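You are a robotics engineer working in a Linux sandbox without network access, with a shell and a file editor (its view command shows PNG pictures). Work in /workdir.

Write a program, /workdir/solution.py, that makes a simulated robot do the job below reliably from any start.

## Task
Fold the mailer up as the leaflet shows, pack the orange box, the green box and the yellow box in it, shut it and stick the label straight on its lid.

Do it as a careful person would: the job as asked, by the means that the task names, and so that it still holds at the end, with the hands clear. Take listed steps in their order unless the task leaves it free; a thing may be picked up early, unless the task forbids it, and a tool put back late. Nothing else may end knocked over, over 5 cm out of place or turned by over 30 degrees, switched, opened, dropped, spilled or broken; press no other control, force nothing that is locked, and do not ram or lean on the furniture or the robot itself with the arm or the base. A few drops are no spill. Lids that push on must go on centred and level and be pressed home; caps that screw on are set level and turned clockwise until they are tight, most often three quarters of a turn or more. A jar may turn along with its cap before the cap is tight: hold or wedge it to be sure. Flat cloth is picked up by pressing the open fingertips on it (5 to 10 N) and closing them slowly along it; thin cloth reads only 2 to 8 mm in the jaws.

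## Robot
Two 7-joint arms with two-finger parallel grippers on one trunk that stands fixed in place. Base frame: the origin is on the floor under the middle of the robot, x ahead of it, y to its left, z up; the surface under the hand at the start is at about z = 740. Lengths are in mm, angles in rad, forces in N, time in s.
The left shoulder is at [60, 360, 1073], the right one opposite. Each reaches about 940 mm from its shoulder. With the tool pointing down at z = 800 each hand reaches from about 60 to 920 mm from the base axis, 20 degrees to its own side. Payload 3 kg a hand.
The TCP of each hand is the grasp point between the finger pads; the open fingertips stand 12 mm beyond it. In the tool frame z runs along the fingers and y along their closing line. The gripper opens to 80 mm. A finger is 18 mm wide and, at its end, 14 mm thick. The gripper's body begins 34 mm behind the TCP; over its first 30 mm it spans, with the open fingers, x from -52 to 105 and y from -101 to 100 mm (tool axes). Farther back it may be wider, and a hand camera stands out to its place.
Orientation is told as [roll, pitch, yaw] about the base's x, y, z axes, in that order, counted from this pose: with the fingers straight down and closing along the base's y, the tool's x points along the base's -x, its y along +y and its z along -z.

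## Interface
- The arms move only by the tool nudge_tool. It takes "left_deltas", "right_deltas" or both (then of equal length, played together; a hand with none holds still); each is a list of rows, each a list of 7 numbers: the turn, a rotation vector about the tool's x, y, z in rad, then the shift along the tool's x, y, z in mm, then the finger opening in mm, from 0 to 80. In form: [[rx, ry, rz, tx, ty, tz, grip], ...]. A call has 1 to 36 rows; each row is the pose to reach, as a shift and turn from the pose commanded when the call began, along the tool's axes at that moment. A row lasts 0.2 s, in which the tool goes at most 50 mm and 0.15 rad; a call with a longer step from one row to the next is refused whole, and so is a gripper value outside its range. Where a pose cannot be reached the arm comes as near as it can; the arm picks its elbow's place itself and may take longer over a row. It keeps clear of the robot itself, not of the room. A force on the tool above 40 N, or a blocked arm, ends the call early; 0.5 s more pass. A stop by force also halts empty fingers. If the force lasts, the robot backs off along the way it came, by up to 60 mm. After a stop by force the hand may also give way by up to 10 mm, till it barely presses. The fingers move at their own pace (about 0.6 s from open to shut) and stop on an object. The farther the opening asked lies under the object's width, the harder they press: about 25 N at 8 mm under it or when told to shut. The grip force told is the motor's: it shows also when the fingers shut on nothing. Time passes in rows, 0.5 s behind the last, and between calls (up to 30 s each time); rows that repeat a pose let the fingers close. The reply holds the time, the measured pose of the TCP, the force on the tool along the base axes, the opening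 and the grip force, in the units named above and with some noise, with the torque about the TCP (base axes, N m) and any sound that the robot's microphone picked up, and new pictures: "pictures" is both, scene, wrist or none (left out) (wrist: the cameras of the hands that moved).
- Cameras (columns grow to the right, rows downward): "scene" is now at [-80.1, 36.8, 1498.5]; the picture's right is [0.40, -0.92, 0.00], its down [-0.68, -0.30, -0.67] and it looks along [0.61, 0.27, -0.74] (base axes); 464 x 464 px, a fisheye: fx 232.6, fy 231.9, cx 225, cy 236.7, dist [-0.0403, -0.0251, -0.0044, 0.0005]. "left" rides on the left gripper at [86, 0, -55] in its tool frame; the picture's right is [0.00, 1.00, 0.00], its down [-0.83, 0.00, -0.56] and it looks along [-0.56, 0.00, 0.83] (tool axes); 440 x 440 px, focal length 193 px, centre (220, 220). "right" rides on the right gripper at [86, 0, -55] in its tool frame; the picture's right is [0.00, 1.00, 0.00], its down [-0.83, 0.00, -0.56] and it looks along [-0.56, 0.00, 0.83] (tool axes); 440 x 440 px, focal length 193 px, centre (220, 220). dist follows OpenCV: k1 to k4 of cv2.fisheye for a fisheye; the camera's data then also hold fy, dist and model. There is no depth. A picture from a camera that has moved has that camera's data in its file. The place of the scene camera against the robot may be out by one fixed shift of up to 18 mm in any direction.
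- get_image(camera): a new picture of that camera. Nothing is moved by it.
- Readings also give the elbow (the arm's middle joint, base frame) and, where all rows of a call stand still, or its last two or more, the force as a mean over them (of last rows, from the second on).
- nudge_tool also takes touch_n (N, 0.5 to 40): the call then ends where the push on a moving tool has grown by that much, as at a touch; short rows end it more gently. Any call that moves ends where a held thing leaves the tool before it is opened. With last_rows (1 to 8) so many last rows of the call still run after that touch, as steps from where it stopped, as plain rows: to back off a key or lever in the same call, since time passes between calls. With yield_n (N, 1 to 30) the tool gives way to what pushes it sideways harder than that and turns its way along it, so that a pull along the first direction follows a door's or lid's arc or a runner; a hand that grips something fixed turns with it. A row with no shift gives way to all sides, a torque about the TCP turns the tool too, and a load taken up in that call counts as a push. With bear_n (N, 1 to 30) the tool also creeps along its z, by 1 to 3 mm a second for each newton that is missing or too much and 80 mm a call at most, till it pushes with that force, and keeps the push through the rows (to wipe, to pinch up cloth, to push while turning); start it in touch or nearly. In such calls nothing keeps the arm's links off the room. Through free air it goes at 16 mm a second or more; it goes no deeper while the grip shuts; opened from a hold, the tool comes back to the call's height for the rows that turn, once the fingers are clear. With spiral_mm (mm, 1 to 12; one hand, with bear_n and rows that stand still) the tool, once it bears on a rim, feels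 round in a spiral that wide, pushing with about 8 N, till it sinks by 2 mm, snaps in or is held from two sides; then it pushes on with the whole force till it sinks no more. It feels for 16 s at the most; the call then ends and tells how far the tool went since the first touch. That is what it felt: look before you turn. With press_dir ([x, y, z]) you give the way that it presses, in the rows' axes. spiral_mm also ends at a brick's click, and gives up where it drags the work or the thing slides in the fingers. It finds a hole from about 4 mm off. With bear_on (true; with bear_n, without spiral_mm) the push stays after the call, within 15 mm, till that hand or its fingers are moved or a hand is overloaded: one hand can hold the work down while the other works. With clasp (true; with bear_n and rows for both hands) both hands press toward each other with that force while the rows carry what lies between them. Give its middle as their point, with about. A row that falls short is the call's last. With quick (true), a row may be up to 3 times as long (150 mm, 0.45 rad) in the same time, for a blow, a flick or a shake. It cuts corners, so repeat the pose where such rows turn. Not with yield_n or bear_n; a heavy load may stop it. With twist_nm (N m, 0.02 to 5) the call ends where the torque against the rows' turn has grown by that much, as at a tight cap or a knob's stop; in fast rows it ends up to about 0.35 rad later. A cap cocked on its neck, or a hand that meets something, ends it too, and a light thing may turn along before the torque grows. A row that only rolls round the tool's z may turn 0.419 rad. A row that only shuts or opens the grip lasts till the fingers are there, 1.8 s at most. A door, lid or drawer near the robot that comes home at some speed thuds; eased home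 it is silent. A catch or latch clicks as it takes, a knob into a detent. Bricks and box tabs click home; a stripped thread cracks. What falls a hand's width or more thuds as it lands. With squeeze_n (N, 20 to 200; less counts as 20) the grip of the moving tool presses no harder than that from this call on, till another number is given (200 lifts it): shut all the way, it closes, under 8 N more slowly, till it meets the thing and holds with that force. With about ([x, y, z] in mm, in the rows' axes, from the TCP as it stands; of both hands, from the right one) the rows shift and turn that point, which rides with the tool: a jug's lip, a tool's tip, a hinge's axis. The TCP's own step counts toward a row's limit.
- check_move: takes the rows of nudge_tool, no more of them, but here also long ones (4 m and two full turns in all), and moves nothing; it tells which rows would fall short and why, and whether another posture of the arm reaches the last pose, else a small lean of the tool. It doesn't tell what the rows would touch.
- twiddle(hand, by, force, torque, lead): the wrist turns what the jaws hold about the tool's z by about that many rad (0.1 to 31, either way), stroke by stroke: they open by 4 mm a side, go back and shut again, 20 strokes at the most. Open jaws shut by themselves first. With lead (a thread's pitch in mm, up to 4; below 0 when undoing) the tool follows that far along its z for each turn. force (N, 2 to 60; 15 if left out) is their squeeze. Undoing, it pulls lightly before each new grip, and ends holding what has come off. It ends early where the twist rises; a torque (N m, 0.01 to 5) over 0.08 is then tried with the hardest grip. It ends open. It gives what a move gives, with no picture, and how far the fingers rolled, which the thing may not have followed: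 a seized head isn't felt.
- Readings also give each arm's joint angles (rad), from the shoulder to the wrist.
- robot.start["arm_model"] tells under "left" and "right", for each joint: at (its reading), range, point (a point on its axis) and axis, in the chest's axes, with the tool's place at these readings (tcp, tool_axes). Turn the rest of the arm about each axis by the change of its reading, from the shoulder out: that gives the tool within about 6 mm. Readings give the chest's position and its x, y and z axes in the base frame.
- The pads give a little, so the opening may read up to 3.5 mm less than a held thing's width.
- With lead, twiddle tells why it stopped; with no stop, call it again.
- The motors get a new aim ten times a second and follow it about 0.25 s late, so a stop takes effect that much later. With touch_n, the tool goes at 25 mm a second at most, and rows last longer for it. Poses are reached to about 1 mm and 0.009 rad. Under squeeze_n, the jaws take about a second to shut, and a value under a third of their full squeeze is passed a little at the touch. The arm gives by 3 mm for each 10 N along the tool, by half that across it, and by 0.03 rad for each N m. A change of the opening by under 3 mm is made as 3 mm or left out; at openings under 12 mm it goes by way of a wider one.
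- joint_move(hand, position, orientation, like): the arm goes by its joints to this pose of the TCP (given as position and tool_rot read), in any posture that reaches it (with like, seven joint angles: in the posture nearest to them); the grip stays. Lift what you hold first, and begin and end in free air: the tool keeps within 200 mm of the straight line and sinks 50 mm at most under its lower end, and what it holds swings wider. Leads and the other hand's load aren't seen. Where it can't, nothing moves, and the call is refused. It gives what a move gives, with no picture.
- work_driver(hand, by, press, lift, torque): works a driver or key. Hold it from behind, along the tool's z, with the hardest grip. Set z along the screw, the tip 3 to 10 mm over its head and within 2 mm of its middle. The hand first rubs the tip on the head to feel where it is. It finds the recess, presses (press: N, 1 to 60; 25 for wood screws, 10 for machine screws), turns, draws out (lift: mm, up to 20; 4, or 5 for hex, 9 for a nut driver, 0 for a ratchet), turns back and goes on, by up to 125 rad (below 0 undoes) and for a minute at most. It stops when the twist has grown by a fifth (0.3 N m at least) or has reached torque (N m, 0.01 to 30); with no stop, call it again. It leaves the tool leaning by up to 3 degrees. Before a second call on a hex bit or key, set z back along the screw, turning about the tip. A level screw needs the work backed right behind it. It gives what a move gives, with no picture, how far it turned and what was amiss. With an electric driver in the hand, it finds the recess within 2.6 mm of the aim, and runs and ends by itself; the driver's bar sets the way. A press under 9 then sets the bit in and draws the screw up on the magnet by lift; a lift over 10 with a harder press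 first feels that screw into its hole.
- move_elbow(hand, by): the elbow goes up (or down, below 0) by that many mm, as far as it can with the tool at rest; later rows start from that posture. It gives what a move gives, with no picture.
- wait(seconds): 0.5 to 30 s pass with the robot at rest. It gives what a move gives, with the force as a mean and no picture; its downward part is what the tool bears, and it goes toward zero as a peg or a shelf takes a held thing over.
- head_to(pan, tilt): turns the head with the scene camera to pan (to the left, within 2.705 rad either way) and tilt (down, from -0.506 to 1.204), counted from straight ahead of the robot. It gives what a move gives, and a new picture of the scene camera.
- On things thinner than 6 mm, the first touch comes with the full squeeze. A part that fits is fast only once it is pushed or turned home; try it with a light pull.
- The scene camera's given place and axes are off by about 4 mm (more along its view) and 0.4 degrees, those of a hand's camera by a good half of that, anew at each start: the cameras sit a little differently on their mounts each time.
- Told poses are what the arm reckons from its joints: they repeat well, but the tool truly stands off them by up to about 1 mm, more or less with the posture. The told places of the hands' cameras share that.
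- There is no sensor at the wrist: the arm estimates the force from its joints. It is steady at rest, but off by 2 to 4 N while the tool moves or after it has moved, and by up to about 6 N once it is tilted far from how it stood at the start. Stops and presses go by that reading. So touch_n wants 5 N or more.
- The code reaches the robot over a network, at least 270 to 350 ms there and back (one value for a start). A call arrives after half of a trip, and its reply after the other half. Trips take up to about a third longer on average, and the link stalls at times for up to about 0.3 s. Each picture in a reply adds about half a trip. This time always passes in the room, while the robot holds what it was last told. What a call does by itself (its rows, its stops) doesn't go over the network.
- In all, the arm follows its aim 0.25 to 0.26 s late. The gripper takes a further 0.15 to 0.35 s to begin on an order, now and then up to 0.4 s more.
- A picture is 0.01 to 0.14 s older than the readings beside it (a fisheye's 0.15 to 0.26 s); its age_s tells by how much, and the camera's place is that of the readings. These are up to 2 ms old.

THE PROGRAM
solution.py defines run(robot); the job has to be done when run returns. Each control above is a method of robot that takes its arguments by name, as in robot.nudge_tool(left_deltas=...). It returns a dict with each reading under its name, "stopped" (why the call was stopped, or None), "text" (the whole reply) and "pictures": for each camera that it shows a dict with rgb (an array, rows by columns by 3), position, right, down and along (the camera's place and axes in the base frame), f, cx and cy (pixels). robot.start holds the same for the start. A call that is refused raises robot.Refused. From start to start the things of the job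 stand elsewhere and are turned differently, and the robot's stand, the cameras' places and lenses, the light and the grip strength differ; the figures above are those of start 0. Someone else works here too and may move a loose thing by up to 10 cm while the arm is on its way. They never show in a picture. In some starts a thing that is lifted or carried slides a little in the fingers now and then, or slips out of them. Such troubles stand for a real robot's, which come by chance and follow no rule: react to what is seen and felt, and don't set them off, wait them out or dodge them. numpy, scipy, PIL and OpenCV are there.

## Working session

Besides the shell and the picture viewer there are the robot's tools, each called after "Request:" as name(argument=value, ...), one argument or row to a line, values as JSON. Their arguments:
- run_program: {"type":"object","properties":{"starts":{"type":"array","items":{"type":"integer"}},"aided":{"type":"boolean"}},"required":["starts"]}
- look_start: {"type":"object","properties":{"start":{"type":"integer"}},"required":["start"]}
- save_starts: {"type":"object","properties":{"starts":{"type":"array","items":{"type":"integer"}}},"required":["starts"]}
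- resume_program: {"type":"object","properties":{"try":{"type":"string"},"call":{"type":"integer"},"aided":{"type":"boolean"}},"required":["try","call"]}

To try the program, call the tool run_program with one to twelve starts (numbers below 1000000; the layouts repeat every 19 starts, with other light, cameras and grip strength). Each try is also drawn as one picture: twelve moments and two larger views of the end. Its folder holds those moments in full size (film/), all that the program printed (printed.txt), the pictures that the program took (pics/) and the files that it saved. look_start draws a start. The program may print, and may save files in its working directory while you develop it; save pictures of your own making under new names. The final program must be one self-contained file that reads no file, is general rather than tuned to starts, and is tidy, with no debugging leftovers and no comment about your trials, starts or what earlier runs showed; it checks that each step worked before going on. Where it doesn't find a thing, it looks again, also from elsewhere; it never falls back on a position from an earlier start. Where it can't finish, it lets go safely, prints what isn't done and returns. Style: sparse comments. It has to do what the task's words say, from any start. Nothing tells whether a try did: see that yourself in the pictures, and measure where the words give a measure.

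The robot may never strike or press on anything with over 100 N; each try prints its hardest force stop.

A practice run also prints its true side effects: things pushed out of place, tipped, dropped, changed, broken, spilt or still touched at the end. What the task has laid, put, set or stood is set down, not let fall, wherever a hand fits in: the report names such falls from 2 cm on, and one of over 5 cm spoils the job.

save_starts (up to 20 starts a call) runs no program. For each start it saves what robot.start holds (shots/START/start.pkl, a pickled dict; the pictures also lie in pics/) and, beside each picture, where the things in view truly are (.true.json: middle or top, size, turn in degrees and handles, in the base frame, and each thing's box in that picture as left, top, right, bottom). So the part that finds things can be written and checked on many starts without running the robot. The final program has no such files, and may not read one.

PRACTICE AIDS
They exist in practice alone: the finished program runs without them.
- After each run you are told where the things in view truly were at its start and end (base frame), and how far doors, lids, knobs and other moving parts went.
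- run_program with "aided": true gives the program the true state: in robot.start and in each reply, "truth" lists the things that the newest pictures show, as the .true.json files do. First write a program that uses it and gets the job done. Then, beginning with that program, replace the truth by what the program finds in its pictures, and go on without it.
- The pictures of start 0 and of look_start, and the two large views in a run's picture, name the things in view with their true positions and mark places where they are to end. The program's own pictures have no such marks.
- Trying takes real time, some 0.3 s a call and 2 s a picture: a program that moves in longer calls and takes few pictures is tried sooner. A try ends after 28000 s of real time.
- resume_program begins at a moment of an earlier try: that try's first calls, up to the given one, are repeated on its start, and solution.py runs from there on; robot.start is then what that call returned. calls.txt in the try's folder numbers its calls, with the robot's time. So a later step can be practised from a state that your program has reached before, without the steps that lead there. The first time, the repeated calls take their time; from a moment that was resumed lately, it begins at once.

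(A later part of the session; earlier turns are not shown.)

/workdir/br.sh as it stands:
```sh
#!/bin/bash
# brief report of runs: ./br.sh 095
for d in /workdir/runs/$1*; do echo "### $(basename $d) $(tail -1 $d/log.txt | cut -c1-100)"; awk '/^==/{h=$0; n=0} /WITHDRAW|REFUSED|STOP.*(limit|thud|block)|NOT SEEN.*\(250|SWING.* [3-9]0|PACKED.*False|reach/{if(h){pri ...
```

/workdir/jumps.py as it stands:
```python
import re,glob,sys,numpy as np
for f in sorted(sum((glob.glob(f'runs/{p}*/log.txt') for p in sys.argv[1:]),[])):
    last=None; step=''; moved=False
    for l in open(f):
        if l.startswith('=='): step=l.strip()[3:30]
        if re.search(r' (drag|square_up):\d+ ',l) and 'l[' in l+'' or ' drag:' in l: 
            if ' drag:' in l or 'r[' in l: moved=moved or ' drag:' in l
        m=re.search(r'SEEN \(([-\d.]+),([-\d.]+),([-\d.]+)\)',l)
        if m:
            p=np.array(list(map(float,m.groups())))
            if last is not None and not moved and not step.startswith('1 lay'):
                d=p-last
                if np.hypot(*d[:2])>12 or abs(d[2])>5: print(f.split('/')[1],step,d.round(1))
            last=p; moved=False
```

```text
truly, at the start (base frame, mm): mailer middle [483.0, 99.0, 741.0], turned -61.0 degrees; orange box middle [537.0, -299.0, 756.0], turned -84.0 degrees; mailer inside top [486.0, 101.0, 743.0], turned -61.0 degrees; green box middle [621.0, -295.0, 756.0], turned -91.0 degrees; yellow box middle [705.0, -290.0, 756.0], turned -85.0 degrees; label middle [591.0, 443.0, 815.0], turned -96.0 degrees; service kit board middle [622.0, -295.0, 744.0], turned -87.0 degrees; mailer right inner wall middle [588.0, -87.0, 741.0], turned to 0.0 degrees (shut 90.0, open 0.0); mailer right wall top middle [568.0, -53.0, 741.0],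 turned to 0.0 degrees (shut 90.0, open 0.0); mailer left back ear middle [507.0, 254.0, 741.0], turned to 0.0 degrees (shut 90.0, open 0.0); mailer back wall middle [568.0, 147.0, 741.0], turned to -0.0 degrees (shut 90.0, open 0.0); mailer right front ear middle [458.0, -55.0, 741.0], turned to -0.0 degrees (shut 90.0, open 0.0); mailer left lid wing middle [597.0, 294.0, 741.0], turned to 0.0 degrees (shut 90.0, open 0.0); mailer lid middle [652.0, 195.0, 741.0], turned to -0.0 degrees (shut 90.0, open 0.0); mailer right outer wall middle [549.0, -18.0, 741.0], turned to 0.0 degrees (shut 90.0, open 0.0); mailer left outer wall middle [417.0, 217.0, 741.0], turned to 0.0 degrees (shut 90.0, open 0.0)
truly, at the end (base frame, mm): label middle [472.0, 50.0, 814.0], turned -89.0 degrees; label feeder middle [617.0, 440.0, 777.0], turned -96.0 degrees; service kit board middle [622.0, -295.0, 744.0], turned -87.0 degrees; mailer left wall top middle [474.0, 148.0, 814.0], turned to 91.5 degrees (shut 90.0, open 0.0); mailer right wall top middle [477.0, -42.0, 815.0], turned to 80.7 degrees (shut 90.0, open 0.0); mailer left outer wall middle [474.0, 151.0, 778.0], turned to 89.6 degrees (shut 90.0, open 0.0); mailer left lid wing middle [476.0, 140.0, 785.0], turned to 89.9 degrees (shut 90.0, open 0.0); mailer right outer wall middle [477.0, -46.0, 778.0], turned to 89.7 degrees (shut 90.0, open 0.0); mailer right inner wall middle [477.0, -39.0, 780.0], turned to 98.6 degrees (shut 90.0, open 0.0); mailer lid middle [476.0, 53.0, 812.0], turned to 91.5 degrees (shut 90.0, open 0.0); mailer back wall middle [536.0, 54.0, 778.0], turned to 90.7 degrees (shut 90.0, open 0.0); mailer front wall middle [413.0, 52.0, 778.0], turned to 89.4 degrees (shut 90.0, open 0.0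)
truly, parts that move: mailer right inner wall turns from 90 (shut) to 0 (open) degrees: 0 at the start, 0 to 133.5 on the way, 98.6 at the end; mailer right wall top turns from 90 (shut) to 0 (open) degrees: 0 at the start, -1 to 81.6 on the way, 80.7 at the end; mailer left back ear turns from 90 (shut) to 0 (open) degrees: 0 at the start, -19.2 to 149.1 on the way, 89.6 at the end; mailer back wall turns from 90 (shut) to 0 (open) degrees: -0 at the start, -0 to 144.5 on the way, 90.7 at the end; mailer right front ear turns from 90 (shut) to 0 (open) degrees: -0 at the start, -49.4 to 151.6 on the way, 89.6 at the end; mailer left lid wing turns from 90 (shut) to 0 (open) degrees: 0 at the start, -1.4 to 155.2 on the way, 89.9 at the end; mailer lid turns from 90 (shut) to 0 (open) degrees: -0 at the start, -3 to 91.5 on the way, 91.5 at the end; mailer right outer wall turns from 90 (shut) to 0 (open) degrees: 0 at the start, -0.6 to 90.4 on the way, 89.7 at the end
done

start 116: the program ran to its end; ended at 778 s after 225 calls; force stops 0; side effects: none; picture: runs/125_start116/film.png
truly, at the start (base frame, mm): mailer middle [455.0, -37.0, 741.0], turned -91.0 degrees; orange box middle [673.0, -384.0, 756.0], turned 88.0 degrees; mailer inside top [459.0, -37.0, 743.0], turned -91.0 degrees; green box middle [590.0, -376.0, 756.0], turned 81.0 degrees; yellow box middle [506.0, -368.0, 756.0], turned 87.0 degrees; label middle [618.0, 248.0, 815.0], turned -61.0 degrees; mailer left outer wall middle [457.0, 98.0, 741.0], turned to 0.0 degrees (shut 90.0, open 0.0); mailer left back ear middle [554.0, 84.0, 741.0], turned to 0.0 degrees (shut 90.0, open 0.0); mailer left wall top middle [458.0, 138.0, 741.0], turned to 0.0 degrees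 (shut 90.0, open 0.0); mailer right inner wall middle [452.0, -251.0, 741.0], turned to 0.0 degrees (shut 90.0, open 0.0); mailer back wall middle [553.0, -39.0, 741.0], turned to -0.0 degrees (shut 90.0, open 0.0); mailer left inner wall middle [458.0, 177.0, 741.0], turned to 0.0 degrees (shut 90.0, open 0.0); mailer left front ear middle [360.0, 87.0, 741.0], turned to -0.0 degrees (shut 90.0, open 0.0); service kit board middle [589.0, -376.0, 744.0], turned 85.0 degrees; mailer front wall middle [357.0, -36.0, 741.0], turned to 0.0 degrees (shut 90.0, open 0.0); mailer right wall top middle [453.0, -212.0, 741.0], turned to 0.0 degrees (shut 90.0, open 0.0)
truly, at the end (base frame, mm): mailer middle [485.0, -66.0, 741.0], turned -90.0 degrees; orange box middle [646.0, -372.0, 756.0], turned 92.0 degrees; mailer inside top [489.0, -66.0, 743.0], turned -90.0 degrees; green box middle [590.0, -378.0, 756.0], turned 82.0 degrees; yellow box middle [506.0, -371.0, 756.0], turned 88.0 degrees; label middle [618.0, 248.0, 815.0], turned -61.0 degrees; mailer left lid wing middle [547.0, 48.0, 875.0], turned to 0.9 degrees (shut 90.0, open 0.0); mailer right lid wing middle [548.0, -181.0, 875.0], turned to -2.6 degrees (shut 90.0, open 0.0); mailer tuck flap middle [547.0, -66.0, 967.0], turned to -0.7 degrees (shut 90.0, open 0.0); mailer left wall top middle [485.0, 29.0, 815.0], turned to 86.7 degrees (shut 90.0, open 0.0); mailer right wall top middle [485.0, -161.0, 815.0], turned to 81.9 degrees (shut 90.0, open 0.0); mailer lid middle [547.0, -66.0, 874.0], turned to 0.3 degrees (shut 90.0, open 0.0); mailer left outer wall middle [485.0, 32.0, 778.0], turned to 89.6 degrees (shut 90.0, open 0.0); mailer right outer wall middle [485.0, -165.0, 778.0], turned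 to 89.7 degrees (shut 90.0, open 0.0); mailer left inner wall middle [485.0, 25.0, 779.0], turned to 92.7 degrees (shut 90.0, open 0.0); mailer right inner wall middle [485.0, -158.0, 779.0], turned to 97.5 degrees (shut 90.0, open 0.0)
truly, parts that move: mailer left outer wall turns from 90 (shut) to 0 (open) degrees: 0 at the start, -0.1 to 90.4 on the way, 89.6 at the end; mailer left back ear turns from 90 (shut) to 0 (open) degrees: 0 at the start, -19.3 to 143.3 on the way, 89.6 at the end; mailer left wall top turns from 90 (shut) to 0 (open) degrees: 0 at the start, -0.9 to 89.3 on the way, 86.7 at the end; mailer right inner wall turns from 90 (shut) to 0 (open) degrees: 0 at the start, 0 to 133.3 on the way, 97.5 at the end; mailer back wall turns from 90 (shut) to 0 (open) degrees: -0 at the start, -0 to 144.5 on the way, 89.9 at the end; mailer left inner wall turns from 90 (shut) to 0 (open) degrees: 0 at the start, 0 to 133.5 on the way, 92.7 at the end; mailer left front ear turns from 90 (shut) to 0 (open) degrees: -0 at the start, -40.5 to 148.1 on the way, 89.6 at the end; mailer front wall turns from 90 (shut) to 0 (open) degrees: 0 at the start, 0 to 151.5 on the way, 90 at the end
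Stopped in 11 pack the orange box: there is no room to take the orange box

start 117: the program ran to its end; ended at 1059 s after 309 calls; force stops 1, the hardest at 40 N; side effects: none; picture: runs/125_start117/film.png
truly, at the start (base frame, mm): mailer middle [415.0, 44.0, 741.0], turned -103.0 degrees; orange box middle [535.0, -328.0, 756.0], turned 80.0 degrees; mailer inside top [419.0, 43.0, 743.0], turned -103.0 degrees; green box middle [453.0, -309.0, 756.0], turned 73.0 degrees; yellow box middle [371.0, -290.0, 756.0], turned 79.0 degrees; label middle [548.0, 419.0, 815.0], turned -97.0 degrees; mailer left back ear middle [537.0, 141.0, 741.0], turned to 0.0 degrees (shut 90.0, open 0.0); mailer left lid wing middle [631.0, 111.0, 741.0], turned to 0.0 degrees (shut 90.0, open 0.0); mailer left wall top middle [455.0, 214.0, 741.0], turned to 0.0 degrees (shut 90.0, open 0.0); mailer left outer wall middle [446.0, 175.0, 741.0], turned to 0.0 degrees (shut 90.0, open 0.0); mailer left inner wall middle [464.0, 252.0, 741.0], turned to 0.0 degrees (shut 90.0, open 0.0); mailer back wall middle [511.0, 22.0, 741.0], turned to -0.0 degrees (shut 90.0, open 0.0); mailer lid middle [605.0, 0.0, 741.0], turned to -0.0 degrees (shut 90.0, open 0.0); label feeder middle [574.0, 416.0, 777.0], turned -97.0 degrees; service kit board middle [452.0, -309.0, 744.0], turned 77.0 degrees; mailer left front ear middle [349.0, 185.0, 741.0], turned to -0.0 degrees (shut 90.0, open 0.0)
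truly, at the end (base frame, mm): label middle [490.0, 55.0, 814.0], turned -89.0 degrees; label feeder middle [574.0, 416.0, 777.0], turned -97.0 degrees; service kit board middle [452.0, -309.0, 744.0], turned 77.0 degrees; mailer left wall top middle [489.0, 150.0, 814.0], turned to 92.3 degrees (shut 90.0, open 0.0); mailer right wall top middle [492.0, -40.0, 815.0], turned to 79.7 degrees (shut 90.0, open 0.0); mailer left outer wall middle [489.0, 154.0, 778.0], turned to 89.6 degrees (shut 90.0, open 0.0); mailer right outer wall middle [492.0, -43.0, 778.0], turned to 89.7 degrees (shut 90.0, open 0.0); mailer left lid wing middle [491.0, 142.0, 785.0], turned to 90.4 degrees (shut 90.0, open 0.0); mailer right inner wall middle [492.0, -36.0, 780.0], turned to 99.6 degrees (shut 90.0, open 0.0); mailer left inner wall middle [489.0, 146.0, 778.0], turned to 87.1 degrees (shut 90.0, open 0.0); mailer lid middle [491.0, 55.0, 812.0], turned to 91.5 degrees (shut 90.0, open 0.0); mailer back wall middle [551.0, 56.0, 778.0], turned to 90.7 degrees (shut 90.0, open 0.0); mailer front wall middle [429.0, 54.0, 778.0], turned to 89.5 degrees (shut 90.0, open 0.0)
truly, parts that move: mailer left back ear turns from 90 (shut) to 0 (open) degrees: 0 at the start, -18.6 to 148.6 on the way, 89.6 at the end; mailer left lid wing turns from 90 (shut) to 0 (open) degrees: 0 at the start, -1.5 to 155.5 on the way, 90.4 at the end; mailer left wall top turns from 90 (shut) to 0 (open) degrees: 0 at the start, -0.9 to 94.9 on the way, 92.3 at the end; mailer left outer wall turns from 90 (shut) to 0 (open) degrees: 0 at the start, -1.3 to 90.4 on the way, 89.6 at the end; mailer left inner wall turns from 90 (shut) to 0 (open) degrees: 0 at the start, 0 to 131.3 on the way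, 87.1 at the end; mailer back wall turns from 90 (shut) to 0 (open) degrees: -0 at the start, -0 to 144.2 on the way, 90.7 at the end; mailer lid turns from 90 (shut) to 0 (open) degrees: -0 at the start, -3.1 to 91.5 on the way, 91.5 at the end; mailer left front ear turns from 90 (shut) to 0 (open) degrees: -0 at the start, -52.2 to 149.6 on the way, 89.6 at the end
done

start 118: the program ran to its end; ended at 1024 s after 295 calls; force stops 0; side effects: none; picture: runs/125_start118/film.png
truly, at the start (base frame, mm): mailer middle [518.0, 72.0, 741.0], turned -101.0 degrees; orange box middle [513.0, -297.0, 756.0], turned -102.0 degrees; mailer inside top [522.0, 71.0, 743.0], turned -101.0 degrees; green box middle [594.0, -318.0, 756.0], turned -109.0 degrees; yellow box middle [676.0, -340.0, 756.0], turned -103.0 degrees; label middle [610.0, 390.0, 815.0], turned -115.0 degrees; service kit board middle [595.0, -319.0, 744.0], turned -105.0 degrees; mailer left front ear middle [448.0, 211.0, 741.0], turned to -0.0 degrees (shut 90.0, open 0.0); mailer left outer wall middle [545.0, 204.0, 741.0], turned to 0.0 degrees (shut 90.0, open 0.0); mailer right inner wall middle [476.0, -138.0, 741.0], turned to 0.0 degrees (shut 90.0, open 0.0); mailer left wall top middle [553.0, 243.0, 741.0], turned to 0.0 degrees (shut 90.0, open 0.0); mailer front wall middle [422.0, 91.0, 741.0], turned to 0.0 degrees (shut 90.0, open 0.0); mailer right back ear middle [588.0, -68.0, 741.0], turned to 0.0 degrees (shut 90.0, open 0.0); mailer right wall top middle [483.0, -100.0, 741.0], turned to 0.0 degrees (shut 90.0, open 0.0); mailer left inner wall middle [561.0, 282.0, 741.0], turned to 0.0 degrees (shut 90.0, open 0.0); mailer right lid wing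 middle [686.0, -79.0, 741.0], turned to 0.0 degrees (shut 90.0, open 0.0)
truly, at the end (base frame, mm): label middle [433.0, 36.0, 814.0], turned -90.0 degrees; label feeder middle [634.0, 379.0, 777.0], turned -115.0 degrees; service kit board middle [595.0, -319.0, 744.0], turned -105.0 degrees; mailer left wall top middle [431.0, 133.0, 815.0], turned to 88.9 degrees (shut 90.0, open 0.0); mailer right wall top middle [432.0, -58.0, 815.0], turned to 82.9 degrees (shut 90.0, open 0.0); mailer left outer wall middle [431.0, 136.0, 778.0], turned to 89.6 degrees (shut 90.0, open 0.0); mailer left lid wing middle [432.0, 124.0, 785.0], turned to 90.2 degrees (shut 90.0, open 0.0); mailer right outer wall middle [432.0, -61.0, 778.0], turned to 89.7 degrees (shut 90.0, open 0.0); mailer left inner wall middle [431.0, 129.0, 779.0], turned to 90.5 degrees (shut 90.0, open 0.0); mailer right inner wall middle [432.0, -54.0, 779.0], turned to 96.5 degrees (shut 90.0, open 0.0); mailer lid middle [432.0, 37.0, 812.0], turned to 91.5 degrees (shut 90.0, open 0.0); mailer back wall middle [493.0, 38.0, 778.0], turned to 90.7 degrees (shut 90.0, open 0.0); mailer front wall middle [370.0, 37.0, 778.0], turned to 89.4 degrees (shut 90.0, open 0.0)
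truly, parts that move: mailer left front ear turns from 90 (shut) to 0 (open) degrees: -0 at the start, -52.7 to 150.6 on the way, 89.6 at the end; mailer left outer wall turns from 90 (shut) to 0 (open) degrees: 0 at the start, -1 to 90.5 on the way, 89.6 at the end; mailer right inner wall turns from 90 (shut) to 0 (open) degrees: 0 at the start, 0 to 134.3 on the way, 96.5 at the end; mailer left wall top turns from 90 (shut) to 0 (open) degrees: 0 at the start, -0.9 to 92.2 on the way, 88.9 at the end; mailer front wall turns from 90 (shut) to 0 (open) degrees: 0 at the start, 0 to 153.4 on the way, 89.4 at the end; mailer right back ear turns from 90 (shut) to 0 (open) degrees: 0 at the start, -19 to 149.5 on the way, 89.6 at the end; mailer right wall top turns from 90 (shut) to 0 (open) degrees: 0 at the start, -1.1 to 83.5 on the way, 82.9 at the end; mailer left inner wall turns from 90 (shut) to 0 (open) degrees: 0 at the start, 0 to 134.6 on the way, 90.5 at the end
done

start 119: the program ran to its end; ended at 1082 s after 309 calls; force stops 0; side effects: none; picture: runs/125_start119/film.png
truly, at the start (base frame, mm): mailer middle [454.0, 56.0, 741.0], turned -129.0 degrees; orange box middle [655.0, -366.0, 756.0], turned 61.0 degrees; mailer inside top [458.0, 54.0, 743.0], turned -129.0 degrees; green box middle [584.0, -322.0, 756.0], turned 54.0 degrees; yellow box middle [512.0, -278.0, 756.0], turned 60.0 degrees; label middle [552.0, 417.0, 815.0], turned -109.0 degrees; service kit board middle [583.0, -322.0, 744.0], turned 58.0 degrees; mailer left inner wall middle [589.0, 222.0, 741.0], turned to 0.0 degrees (shut 90.0, open 0.0); mailer left wall top middle [565.0, 192.0, 741.0], turned to 0.0 degrees (shut 90.0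, open 0.0); mailer left back ear middle [607.0, 90.0, 741.0], turned to 0.0 degrees (shut 90.0, open 0.0); mailer left outer wall middle [540.0, 161.0, 741.0], turned to 0.0 degrees (shut 90.0, open 0.0); mailer right lid wing middle [533.0, -155.0, 741.0], turned to 0.0 degrees (shut 90.0, open 0.0); mailer left lid wing middle [678.0, 22.0, 741.0], turned to 0.0 degrees (shut 90.0, open 0.0); label feeder middle [577.0, 409.0, 777.0], turned -109.0 degrees; mailer left front ear middle [457.0, 212.0, 741.0], turned to -0.0 degrees (shut 90.0, open 0.0); mailer back wall middle [531.0, -6.0, 741.0], turned to -0.0 degrees (shut 90.0, open 0.0)
truly, at the end (base frame, mm): label middle [491.0, 104.0, 814.0], turned -90.0 degrees; label feeder middle [577.0, 409.0, 777.0], turned -109.0 degrees; service kit board middle [583.0, -322.0, 744.0], turned 58.0 degrees; mailer left wall top middle [492.0, 196.0, 814.0], turned to 91.5 degrees (shut 90.0, open 0.0); mailer right wall top middle [492.0, 6.0, 815.0], turned to 78.8 degrees (shut 90.0, open 0.0); mailer left outer wall middle [492.0, 200.0, 778.0], turned to 89.6 degrees (shut 90.0, open 0.0); mailer right outer wall middle [492.0, 3.0, 778.0], turned to 89.7 degrees (shut 90.0, open 0.0); mailer left lid wing middle [494.0, 188.0, 785.0], turned to 90.1 degrees (shut 90.0, open 0.0); mailer left inner wall middle [492.0, 193.0, 778.0], turned to 88.0 degrees (shut 90.0, open 0.0); mailer right inner wall middle [492.0, 10.0, 780.0], turned to 100.5 degrees (shut 90.0, open 0.0); mailer lid middle [493.0, 101.0, 812.0], turned to 91.5 degrees (shut 90.0, open 0.0); mailer back wall middle [553.0, 101.0, 778.0], turned to 90.7 degrees (shut 90.0, open 0.0); mailer front wall middle [430.0, 101.0, 778.0], turned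 to 89.6 degrees (shut 90.0, open 0.0)
truly, parts that move: mailer left inner wall turns from 90 (shut) to 0 (open) degrees: 0 at the start, 0 to 133.9 on the way, 88 at the end; mailer left wall top turns from 90 (shut) to 0 (open) degrees: 0 at the start, -0.9 to 94.8 on the way, 91.5 at the end; mailer left back ear turns from 90 (shut) to 0 (open) degrees: 0 at the start, -18.9 to 145 on the way, 89.6 at the end; mailer left outer wall turns from 90 (shut) to 0 (open) degrees: 0 at the start, -1.1 to 90.4 on the way, 89.6 at the end; mailer right lid wing turns from 90 (shut) to 0 (open) degrees: 0 at the start, -2.9 to 154.1 on the way, 89.7 at the end; mailer left lid wing turns from 90 (shut) to 0 (open) degrees: 0 at the start, -1.5 to 155.2 on the way, 90.1 at the end; mailer left front ear turns from 90 (shut) to 0 (open) degrees: -0 at the start, -52.4 to 148.8 on the way, 89.6 at the end; mailer back wall turns from 90 (shut) to 0 (open) degrees: -0 at the start, -0 to 144.3 on the way, 90.7 at the end
done

start 120: the program ran to its end; ended at 985 s after 285 calls; force stops 0; side effects: none; picture: runs/125_start120/film.png
truly, at the start (base frame, mm): mailer middle [523.0, 58.0, 741.0], turned -118.0 degrees; orange box middle [450.0, -262.0, 756.0], turned -98.0 degrees; mailer inside top [527.0, 56.0, 743.0], turned -118.0 degrees; green box middle [533.0, -278.0, 756.0], turned -105.0 degrees; yellow box middle [616.0, -293.0, 756.0], turned -99.0 degrees; label middle [588.0, 479.0, 815.0], turned -79.0 degrees; mailer left outer wall middle [586.0, 178.0, 741.0], turned to 0.0 degrees (shut 90.0, open 0.0); mailer left front ear middle [494.0, 212.0, 741.0], turned to -0.0 degrees (shut 90.0, open 0.0); mailer left wall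 top middle [604.0, 213.0, 741.0], turned to 0.0 degrees (shut 90.0, open 0.0); mailer left inner wall middle [622.0, 248.0, 741.0], turned to 0.0 degrees (shut 90.0, open 0.0); service kit board middle [534.0, -278.0, 744.0], turned -101.0 degrees; mailer front wall middle [437.0, 104.0, 741.0], turned to 0.0 degrees (shut 90.0, open 0.0); mailer left back ear middle [666.0, 122.0, 741.0], turned to 0.0 degrees (shut 90.0, open 0.0); mailer right back ear middle [552.0, -95.0, 741.0], turned to 0.0 degrees (shut 90.0, open 0.0); mailer right inner wall middle [424.0, -131.0, 741.0], turned to 0.0 degrees (shut 90.0, open 0.0); mailer right wall top middle [442.0, -97.0, 741.0], turned to 0.0 degrees (shut 90.0, open 0.0)
truly, at the end (base frame, mm): mailer middle [462.0, 110.0, 741.0], turned -88.0 degrees; label middle [459.0, 111.0, 814.0], turned -89.0 degrees; service kit board middle [534.0, -278.0, 744.0], turned -101.0 degrees; label feeder middle [613.0, 484.0, 777.0], turned -79.0 degrees; mailer left wall top middle [459.0, 205.0, 815.0], turned to 77.4 degrees (shut 90.0, open 0.0); mailer right wall top middle [464.0, 15.0, 815.0], turned to 80.2 degrees (shut 90.0, open 0.0); mailer left outer wall middle [459.0, 208.0, 778.0], turned to 89.7 degrees (shut 90.0, open 0.0); mailer right outer wall middle [464.0, 11.0, 778.0], turned to 89.7 degrees (shut 90.0, open 0.0); mailer left inner wall middle [459.0, 201.0, 780.0], turned to 101.9 degrees (shut 90.0, open 0.0); mailer left lid wing middle [461.0, 196.0, 785.0], turned to 91.3 degrees (shut 90.0, open 0.0); mailer right inner wall middle [464.0, 18.0, 780.0], turned to 99.2 degrees (shut 90.0, open 0.0); mailer lid middle [462.0, 110.0, 812.0], turned to 91.5 degrees (shut 90.0, open 0.0); mailer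 back wall middle [523.0, 111.0, 778.0], turned to 90.7 degrees (shut 90.0, open 0.0); mailer front wall middle [400.0, 108.0, 778.0], turned to 89.4 degrees (shut 90.0, open 0.0)
truly, parts that move: mailer left outer wall turns from 90 (shut) to 0 (open) degrees: 0 at the start, -1 to 90.4 on the way, 89.7 at the end; mailer left front ear turns from 90 (shut) to 0 (open) degrees: -0 at the start, -52.9 to 148.4 on the way, 89.6 at the end; mailer left wall top turns from 90 (shut) to 0 (open) degrees: 0 at the start, -0.9 to 81.2 on the way, 77.4 at the end; mailer left inner wall turns from 90 (shut) to 0 (open) degrees: 0 at the start, 0 to 134.3 on the way, 101.9 at the end; mailer front wall turns from 90 (shut) to 0 (open) degrees: 0 at the start, 0 to 153.4 on the way, 89.4 at the end; mailer left back ear turns from 90 (shut) to 0 (open) degrees: 0 at the start, -17.8 to 148.8 on the way, 89.6 at the end; mailer right back ear turns from 90 (shut) to 0 (open) degrees: 0 at the start, -17.8 to 150.3 on the way, 89.6 at the end; mailer right inner wall turns from 90 (shut) to 0 (open) degrees: 0 at the start, 0 to 130.9 on the way, 99.2 at the end
done

start 121: the program ran to its end; ended at 1050 s after 304 calls; force stops 0; side effects: none; picture: runs/125_start121/film.png
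truly, at the start (base frame, mm): mailer middle [571.0, -93.0, 741.0], turned -115.0 degrees; orange box middle [587.0, -420.0, 756.0], turned -79.0 degrees; mailer inside top [574.0, -95.0, 743.0], turned -115.0 degrees; green box middle [670.0, -408.0, 756.0], turned -86.0 degrees; yellow box middle [753.0, -395.0, 756.0], turned -80.0 degrees; label middle [662.0, 282.0, 815.0], turned -86.0 degrees; mailer left inner wall middle [663.0, 100.0, 741.0], turned to 0.0 degrees (shut 90.0, open 0.0); mailer left wall top middle [646.0, 64.0, 741.0], turned to 0.0 degrees (shut 90.0, open 0.0); mailer left front ear middle [536.0, 59.0, 741.0], turned to -0.0 degrees (shut 90.0, open 0.0); mailer left outer wall middle [629.0, 28.0, 741.0], turned to 0.0 degrees (shut 90.0, open 0.0); mailer right inner wall middle [479.0, -287.0, 741.0], turned to 0.0 degrees (shut 90.0, open 0.0); mailer right wall top middle [495.0, -251.0, 741.0], turned to 0.0 degrees (shut 90.0, open 0.0); label feeder middle [688.0, 284.0, 777.0], turned -86.0 degrees; mailer right outer wall middle [513.0, -215.0, 741.0], turned to 0.0 degrees (shut 90.0, open 0.0); mailer left back ear middle [711.0, -24.0, 741.0], turned to 0.0 degrees (shut 90.0, open 0.0); mailer right front ear middle [431.0, -163.0, 741.0], turned to -0.0 degrees (shut 90.0, open 0.0)
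truly, at the end (base frame, mm): label middle [488.0, -55.0, 814.0], turned -90.0 degrees; label feeder middle [688.0, 284.0, 777.0], turned -86.0 degrees; service kit board middle [671.0, -408.0, 744.0], turned -82.0 degrees; mailer left wall top middle [492.0, 41.0, 815.0], turned to 78.9 degrees (shut 90.0, open 0.0); mailer right wall top middle [490.0, -149.0, 815.0], turned to 83.9 degrees (shut 90.0, open 0.0); mailer left outer wall middle [492.0, 44.0, 778.0], turned to 89.7 degrees (shut 90.0, open 0.0); mailer right outer wall middle [490.0, -153.0, 778.0], turned to 89.7 degrees (shut 90.0, open 0.0); mailer left inner wall middle [492.0, 37.0, 780.0], turned to 100.4 degrees (shut 90.0, open 0.0); mailer right inner wall middle [490.0, -146.0, 779.0], turned to 95.5 degrees (shut 90.0, open 0.0); mailer lid middle [492.0, -54.0, 812.0], turned to 91.5 degrees (shut 90.0, open 0.0); mailer back wall middle [552.0, -55.0, 778.0], turned to 90.7 degrees (shut 90.0, open 0.0); mailer front wall middle [429.0, -53.0, 778.0], turned to 89.3 degrees (shut 90.0, open 0.0)
truly, parts that move: mailer left inner wall turns from 90 (shut) to 0 (open) degrees: 0 at the start, 0 to 132.7 on the way, 100.4 at the end; mailer left wall top turns from 90 (shut) to 0 (open) degrees: 0 at the start, -0.9 to 81.2 on the way, 78.9 at the end; mailer left front ear turns from 90 (shut) to 0 (open) degrees: -0 at the start, -30.4 to 152.5 on the way, 89.6 at the end; mailer left outer wall turns from 90 (shut) to 0 (open) degrees: 0 at the start, 0 to 90.4 on the way, 89.7 at the end; mailer right inner wall turns from 90 (shut) to 0 (open) degrees: 0 at the start, 0 to 135.4 on the way, 95.5 at the end; mailer right wall top turns from 90 (shut) to 0 (open) degrees: 0 at the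 start, -1 to 85.2 on the way, 83.9 at the end; mailer right outer wall turns from 90 (shut) to 0 (open) degrees: 0 at the start, -1.8 to 90.5 on the way, 89.7 at the end; mailer left back ear turns from 90 (shut) to 0 (open) degrees: 0 at the start, -19.1 to 148.8 on the way, 89.6 at the end
done

start 122: the program ran to its end; ended at 1026 s after 290 calls; force stops 0; side effects: none; picture: runs/125_start122/film.png
truly, at the start (base frame, mm): mailer middle [518.0, -83.0, 741.0], turned -77.0 degrees; orange box middle [575.0, -469.0, 756.0], turned -56.0 degrees; mailer inside top [521.0, -82.0, 743.0], turned -77.0 degrees; green box middle [647.0, -426.0, 756.0], turned -63.0 degrees; yellow box middle [720.0, -383.0, 756.0], turned -57.0 degrees; label middle [647.0, 320.0, 815.0], turned -73.0 degrees; mailer left back ear middle [585.0, 58.0, 741.0], turned to 0.0 degrees (shut 90.0, open 0.0); mailer left wall top middle [480.0, 88.0, 741.0], turned to 0.0 degrees (shut 90.0, open 0.0); mailer left inner wall middle [471.0, 126.0, 741.0], turned to 0.0 degrees (shut 90.0, open 0.0); mailer left lid wing middle [683.0, 71.0, 741.0], turned to 0.0 degrees (shut 90.0, open 0.0); mailer left outer wall middle [488.0, 49.0, 741.0], turned to 0.0 degrees (shut 90.0, open 0.0); mailer right inner wall middle [564.0, -292.0, 741.0], turned to 0.0 degrees (shut 90.0, open 0.0); service kit board middle [648.0, -426.0, 744.0], turned -59.0 degrees; mailer back wall middle [613.0, -62.0, 741.0], turned to -0.0 degrees (shut 90.0, open 0.0); label feeder middle [672.0, 328.0, 777.0], turned -73.0 degrees; mailer right wall top middle [556.0, -254.0, 741.0], turned to 0.0 degrees (shut 90.0, open 0.0)
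truly, at the end (base frame, mm): mailer middle [493.0, -55.0, 741.0], turned -89.0 degrees; label middle [495.0, -53.0, 814.0], turned -89.0 degrees; label feeder middle [672.0, 328.0, 777.0], turned -73.0 degrees; service kit board middle [648.0, -426.0, 744.0], turned -59.0 degrees; mailer left wall top middle [491.0, 40.0, 815.0], turned to 77.6 degrees (shut 90.0, open 0.0); mailer right wall top middle [494.0, -150.0, 814.0], turned to 92.3 degrees (shut 90.0, open 0.0); mailer left outer wall middle [491.0, 43.0, 778.0], turned to 89.7 degrees (shut 90.0, open 0.0); mailer right outer wall middle [494.0, -154.0, 778.0], turned to 89.6 degrees (shut 90.0, open 0.0); mailer left inner wall middle [491.0, 36.0, 780.0], turned to 101.7 degrees (shut 90.0, open 0.0); mailer left lid wing middle [493.0, 32.0, 785.0], turned to 89.9 degrees (shut 90.0, open 0.0); mailer right inner wall middle [494.0, -147.0, 778.0], turned to 87.2 degrees (shut 90.0, open 0.0); mailer lid middle [493.0, -55.0, 812.0], turned to 91.5 degrees (shut 90.0, open 0.0); mailer back wall middle [554.0, -54.0, 778.0], turned to 90.7 degrees (shut 90.0, open 0.0); mailer front wall middle [431.0, -56.0, 778.0], turned to 89.5 degrees (shut 90.0, open 0.0)
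truly, parts that move: mailer left back ear turns from 90 (shut) to 0 (open) degrees: 0 at the start, -20.1 to 143.6 on the way, 89.6 at the end; mailer left wall top turns from 90 (shut) to 0 (open) degrees: 0 at the start, -0.9 to 81.4 on the way, 77.6 at the end; mailer left inner wall turns from 90 (shut) to 0 (open) degrees: 0 at the start, 0 to 133.4 on the way, 101.7 at the end; mailer left lid wing turns from 90 (shut) to 0 (open) degrees: 0 at the start, -0.1 to 154.4 on the way, 89.9 at the end; mailer left outer wall turns from 90 (shut) to 0 (open) degrees: 0 at the start, -0.3 to 90.4 on the way, 89.7 at the end; mailer right inner wall turns from 90 (shut) to 0 (open) degrees: 0 at the start, 0 to 131.4 on the way, 87.2 at the end; mailer back wall turns from 90 (shut) to 0 (open) degrees: -0 at the start, -0 to 144.7 on the way, 90.7 at the end; mailer right wall top turns from 90 (shut) to 0 (open) degrees: 0 at the start, -0.9 to 93.5 on the way, 92.3 at the end
done

start 123: the program ran to its end; ended at 847 s after 256 calls; force stops 0; side effects: none; picture: runs/125_start123/film.png
truly, at the start (base frame, mm): mailer middle [379.0, -63.0, 741.0], turned -89.0 degrees; orange box middle [602.0, -343.0, 756.0], turned 115.0 degrees; mailer inside top [383.0, -63.0, 743.0], turned -89.0 degrees; green box middle [524.0, -374.0, 756.0], turned 108.0 degrees; yellow box middle [446.0, -405.0, 756.0], turned 114.0 degrees; label middle [501.0, 381.0, 815.0], turned -83.0 degrees; mailer left outer wall middle [376.0, 72.0, 741.0], turned to 0.0 degrees (shut 90.0, open 0.0); mailer left back ear middle [473.0, 62.0, 741.0], turned to 0.0 degrees (shut 90.0, open 0.0); mailer left wall top middle [376.0, 112.0, 741.0], turned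 to 0.0 degrees (shut 90.0, open 0.0); mailer left inner wall middle [375.0, 151.0, 741.0], turned to 0.0 degrees (shut 90.0, open 0.0); mailer left front ear middle [280.0, 58.0, 741.0], turned to -0.0 degrees (shut 90.0, open 0.0); mailer back wall middle [477.0, -61.0, 741.0], turned to -0.0 degrees (shut 90.0, open 0.0); service kit board middle [523.0, -375.0, 744.0], turned 112.0 degrees; mailer right inner wall middle [383.0, -277.0, 741.0], turned to 0.0 degrees (shut 90.0, open 0.0); mailer left lid wing middle [571.0, 56.0, 741.0], turned to 0.0 degrees (shut 90.0, open 0.0); mailer front wall middle [281.0, -65.0, 741.0], turned to 0.0 degrees (shut 90.0, open 0.0)
truly, at the end (base frame, mm): mailer middle [429.0, -48.0, 741.0], turned -91.0 degrees; orange box middle [440.0, -95.0, 751.0], turned -3.0 degrees; mailer inside top [433.0, -48.0, 743.0], turned -91.0 degrees; green box middle [508.0, -389.0, 756.0], turned 66.0 degrees; yellow box middle [446.0, -405.0, 756.0], turned 114.0 degrees; label middle [501.0, 381.0, 815.0], turned -83.0 degrees; mailer left lid wing middle [491.0, 66.0, 875.0], turned to 0.9 degrees (shut 90.0, open 0.0); mailer right lid wing middle [490.0, -163.0, 875.0], turned to -1.9 degrees (shut 90.0, open 0.0); mailer tuck flap middle [491.0, -49.0, 967.0], turned to -0.9 degrees (shut 90.0, open 0.0); mailer left wall top middle [430.0, 47.0, 815.0], turned to 85.7 degrees (shut 90.0, open 0.0); mailer right wall top middle [428.0, -143.0, 815.0], turned to 82.7 degrees (shut 90.0, open 0.0); mailer lid middle [490.0, -49.0, 874.0], turned to 0.3 degrees (shut 90.0, open 0.0); mailer left outer wall middle [430.0, 50.0, 778.0], turned to 89.6 degrees (shut 90.0, open 0.0); mailer right outer wall middle [428.0, -147.0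, 778.0], turned to 89.7 degrees (shut 90.0, open 0.0); mailer left inner wall middle [430.0, 43.0, 779.0], turned to 93.7 degrees (shut 90.0, open 0.0); mailer right inner wall middle [428.0, -140.0, 779.0], turned to 96.6 degrees (shut 90.0, open 0.0)
truly, parts that move: mailer left outer wall turns from 90 (shut) to 0 (open) degrees: 0 at the start, -0.2 to 90.4 on the way, 89.6 at the end; mailer left back ear turns from 90 (shut) to 0 (open) degrees: 0 at the start, -18 to 148.2 on the way, 89.6 at the end; mailer left wall top turns from 90 (shut) to 0 (open) degrees: 0 at the start, -0.9 to 89.7 on the way, 85.7 at the end; mailer left inner wall turns from 90 (shut) to 0 (open) degrees: 0 at the start, 0 to 132.7 on the way, 93.7 at the end; mailer left front ear turns from 90 (shut) to 0 (open) degrees: -0 at the start, -47.5 to 151.5 on the way, 89.6 at the end; mailer back wall turns from 90 (shut) to 0 (open) degrees: -0 at the start, -0 to 144 on the way, 89.8 at the end; mailer right inner wall turns from 90 (shut) to 0 (open) degrees: 0 at the start, 0 to 133.5 on the way, 96.6 at the end; mailer left lid wing turns from 90 (shut) to 0 (open) degrees: 0 at the start, 0 to 5.2 on the way, 0.9 at the end
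Stopped in 12 pack the green box: there is no room to take the green box
```

```bash
cd /workdir && ./br.sh 125 170; python3 jumps.py 125 | tail -20
```

```text
### 125_start112 DONE
### 125_start113 DONE
== 19 stick the label on call 285
302 t=1061 stick_label:1385  r[8] e=-1.0,0.1,-6.8 w=0.0 STOP row 6 (right hand): F 40 N 
### 125_start114 DONE
== 19 stick the label on call 278
298 t=1036 stick_label:1385  r[7] e=0.6,1.5,-5.0 w=0.0 STOP row 4 (right hand): F 40 N 
### 125_start115 DONE
== 4 raise the back wall call 28
41 t=148 raise_back:1008  r[36] e=172.4,-16.8,-43.0 w=0.0 STOP row 5 (left hand): F 40 N 
### 125_start116 FAILED pack the orange box there is no room to take the orange box
== 11 pack the orange box call 196
   WITHDRAW there is no room to take the orange box pack:1248 pick:1220 choose_grip:1195
   PACKED orange False (array([ 161., -306.,   16.]), 92.0, 0)
   WITHDRAW there is no room to take the orange box pack:1248 pick:1220 choose_grip:1195
   PACKED orange False (array([ 161., -307.,   16.]), 92.0, 0)
   WITHDRAW there is no room to take the orange box pack:1248 pick:1220 choose_grip:1195
   PACKED orange False (array([ 161., -306.,   16.]), 92.0, 0)
   WITHDRAW there is no room to take the orange box pack:1248 pick:1220 choose_grip:1195
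   PACKED orange False (array([ 160., -307.,   16.]), 92.0, 0)
   WITHDRAW there is no room to take the orange box pack:1248 pick:1220 choose_grip:1195
   PACKED orange False (array([ 161., -306.,   16.]), 92.0, 0)
   WITHDRAW there is no room to take the orange box run:1586 pack:1443 <lambda>:1443 pack:1248 pick:1220 choose_grip:1195
### 125_start117 DONE
== 1 lay the blank square call 4
10 t=33 square_up:936  l[10] e=22.8,3.0,0.8 w=0.0 lF=-2,3,4 r[10] e=-5.0,-21.4,-0.6 w=2.6 g=4 rF=3,-7,11 STOP row 6 (right hand): F 40 N 
### 125_start118 DONE
### 125_start119 DONE
### 125_start120 DONE
### 125_start121 DONE
### 125_start122 DONE
### 125_start123 FAILED pack the green box there is no room to take the green box
== 12 pack the green box call 225
   WITHDRAW row 4 (right hand): the held thing left the tool; pack:1250
   PACKED green False (array([ 117., -408.,   13.]), 99.0, 8)
242 t=805 pack:1251  r[14] e=84.3,-145.7,-11.2 w=0.0 STOP row 6 (right hand): the held thing left the tool; the commanded pose is now the heard: thud
   WITHDRAW row 6 (right hand): the held thing left the tool; pack:1251 peek:795 fly:727
   PACKED green False (array([  81., -339.,   16.]), 67.0, 0)
   WITHDRAW there is no room to take the green box pack:1248 pick:1220 choose_grip:1195
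   PACKED green False (array([  80., -339.,   16.]), 66.0, 0)
   WITHDRAW there is no room to take the green box pack:1248 pick:1220 choose_grip:1195
   PACKED green False (array([  80., -340.,   16.]), 66.0, 0)
   WITHDRAW there is no room to take the green box pack:1248 pick:1220 choose_grip:1195
   PACKED green False (array([  81., -339.,   16.]), 67.0, 0)
   WITHDRAW there is no room to take the green box run:1586 pack:1443 <lambda>:1443 pack:1248 pick:1220 choose_grip:1195
```

```bash
cd /workdir; sed -n '/== 11/,$p' runs/125_start116/log.txt | cut -c1-150 | head -24; sed -n '/== 12/,$p' runs/125_start123/log.txt | cut -c1-150 | grep -v SEEN | sed -n '28,48p'; ls runs/125_start116/pics | tail -5; ls runs/125_start123/pics | tail -5
```

```text
== 11 pack the orange box call 196
   ROOM pack now -26 best (485.4,-65.0,0.0) 22
197 t=691 drag:904  l[9] e=-0.8,-0.1,-0.3 w=79.6 r[9] e=0.7,0.5,0.1 w=36.0 
198 t=694 drag:905  r[10] e=-0.1,-0.0,-0.4 w=2.4 g=39 
199 t=701 drag:906  r[30] e=-0.3,-0.5,-0.6 w=2.4 g=39 rF=1,1,5 
200 t=703 drag:909  r[3] e=-0.3,-0.5,-0.6 w=13.6 
201 t=706 drag:910  r[10] e=-0.8,-0.4,-1.5 w=29.6 
202 t=709 drag:911  r[8] e=0.2,-1.3,-0.5 w=29.6 
203 t=712 overview:801  l[11] e=0.2,-0.5,0.5 w=79.6 r[11] e=0.2,1.0,-0.6 w=79.6 
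   SEEN (484.9,-66.1,0.0) true (485.0,-66.0,0.0) tilt 0 ov=0.93 F=92/? B=89/? lFE=85/? lBE=83/? lO=91/90 lT=60/87 lI=105/93 rFE=87/? rBE=85/? rW=-2/-3
   ROOM pack now 23 best (485.4,-65.0,0.0) 22
204 t=716 pick:1217  l[4] e=-0.1,0.4,0.4 w=79.6 
205 t=718 box_view:1199  r[7] e=0.2,-0.1,-0.4 w=79.6 
   BOX orange (672.7,-383.3,89.1) true ([674.0, -384.0, 756.0], 89.0, 0)
   BOX green (589.3,-377.0,81.5) true ([590.0, -378.0, 756.0], 82.0, 0)
   BOX yellow (505.5,-370.0,87.8) true ([506.0, -371.0, 756.0], 88.0, 0)
206 t=721 box_view:1199  r[6] e=-0.4,-0.1,0.3 w=61.6 
   BOX orange (673.3,-383.1,88.3) true ([674.0, -384.0, 756.0], 89.0, 0)
207 t=722 box_view:1199  r[3] e=0.2,-0.6,0.2 w=61.6 
   BOX orange (646.7,-369.9,91.1) true ([646.0, -372.0, 756.0], 92.0, 0)
   WITHDRAW there is no room to take the orange box attempt:1409 <lambda>:1443 pack:1248 pick:1220 choose_grip:1195
208 t=726 withdraw:785  r[13] e=-0.3,0.3,0.3 w=61.6 
209 t=729 overview:801  l[8] e=-0.6,0.4,0.0 w=79.6 r[8] e=0.9,-0.7,0.4 w=79.6 
   SEEN (485.2,-65.8,0.0) true (485.0,-66.0,0.0) tilt 0 ov=0.93 F=92/? B=89/? lFE=85/? lBE=84/? lO=91/90 lT=60/87 lI=105/93 rFE=87/? rBE=85/? rW=-2/-3
   BOX green (543.4,-446.5,94.6) true ([544.0, -458.0, 753.0], 99.0, 8)
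240 t=801 pick:1227  r[13] e=-0.4,-0.4,-0.0 w=42.6 g=28 
241 t=803 pack:1250  r[4] e=-0.8,-0.5,-0.1 w=42.6 g=27 
242 t=805 pack:1251  r[14] e=84.3,-145.7,-11.2 w=0.0 STOP stopped in row 6 (right hand): the held thing left the tool; the commanded pose is now the h
   WITHDRAW stopped in row 6 (right hand): the held thing left the tool; attempt:1409 <lambda>:1443 pack:1251 peek:795 fly:727 both:720 move:570
243 t=808 withdraw:785  r[13] e=-0.2,-1.0,-0.0 w=0.0 
244 t=811 overview:801  l[7] e=0.1,-0.2,0.3 w=80.1 r[7] e=0.2,0.7,-0.4 w=79.5 
   PACKED green False (array([  81., -339.,   16.]), 67.0, 0)
   ROOM pack now 11 best (486.4,-47.0,-0.5) 22
245 t=814 pick:1217  l[4] e=-0.8,0.6,-0.2 w=80.1 
246 t=817 box_view:1199  r[7] e=1.0,0.2,0.7 w=79.5 
   BOX green (507.1,-390.1,65.2) true ([508.0, -389.0, 756.0], 66.0, 0)
   BOX yellow (445.1,-404.8,113.8) true ([446.0, -405.0, 756.0], 114.0, 0)
   WITHDRAW there is no room to take the green box attempt:1409 <lambda>:1443 pack:1248 pick:1220 choose_grip:1195
247 t=821 withdraw:785  r[13] e=-0.6,-0.5,-0.5 w=79.5 
248 t=823 overview:801  l[6] e=0.3,-0.2,0.5 w=80.1 r[6] e=-0.1,0.1,0.4 w=79.5 
   PACKED green False (array([  80., -339.,   16.]), 66.0, 0)
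   ROOM pack now 11 best (486.4,-47.0,-0.5) 22
249 t=827 pick:1217  l[4] e=-0.7,0.5,0.6 w=80.1 
250 t=829 box_view:1199  r[7] e=0.7,0.8,0.0 w=79.5 
   BOX green (507.5,-390.4,65.2) true ([508.0, -389.0, 756.0], 66.0, 0)
258_left.png
258_right.json
258_right.png
258_scene.json
258_scene.png
288_left.png
288_right.json
288_right.png
288_scene.json
288_scene.png
```

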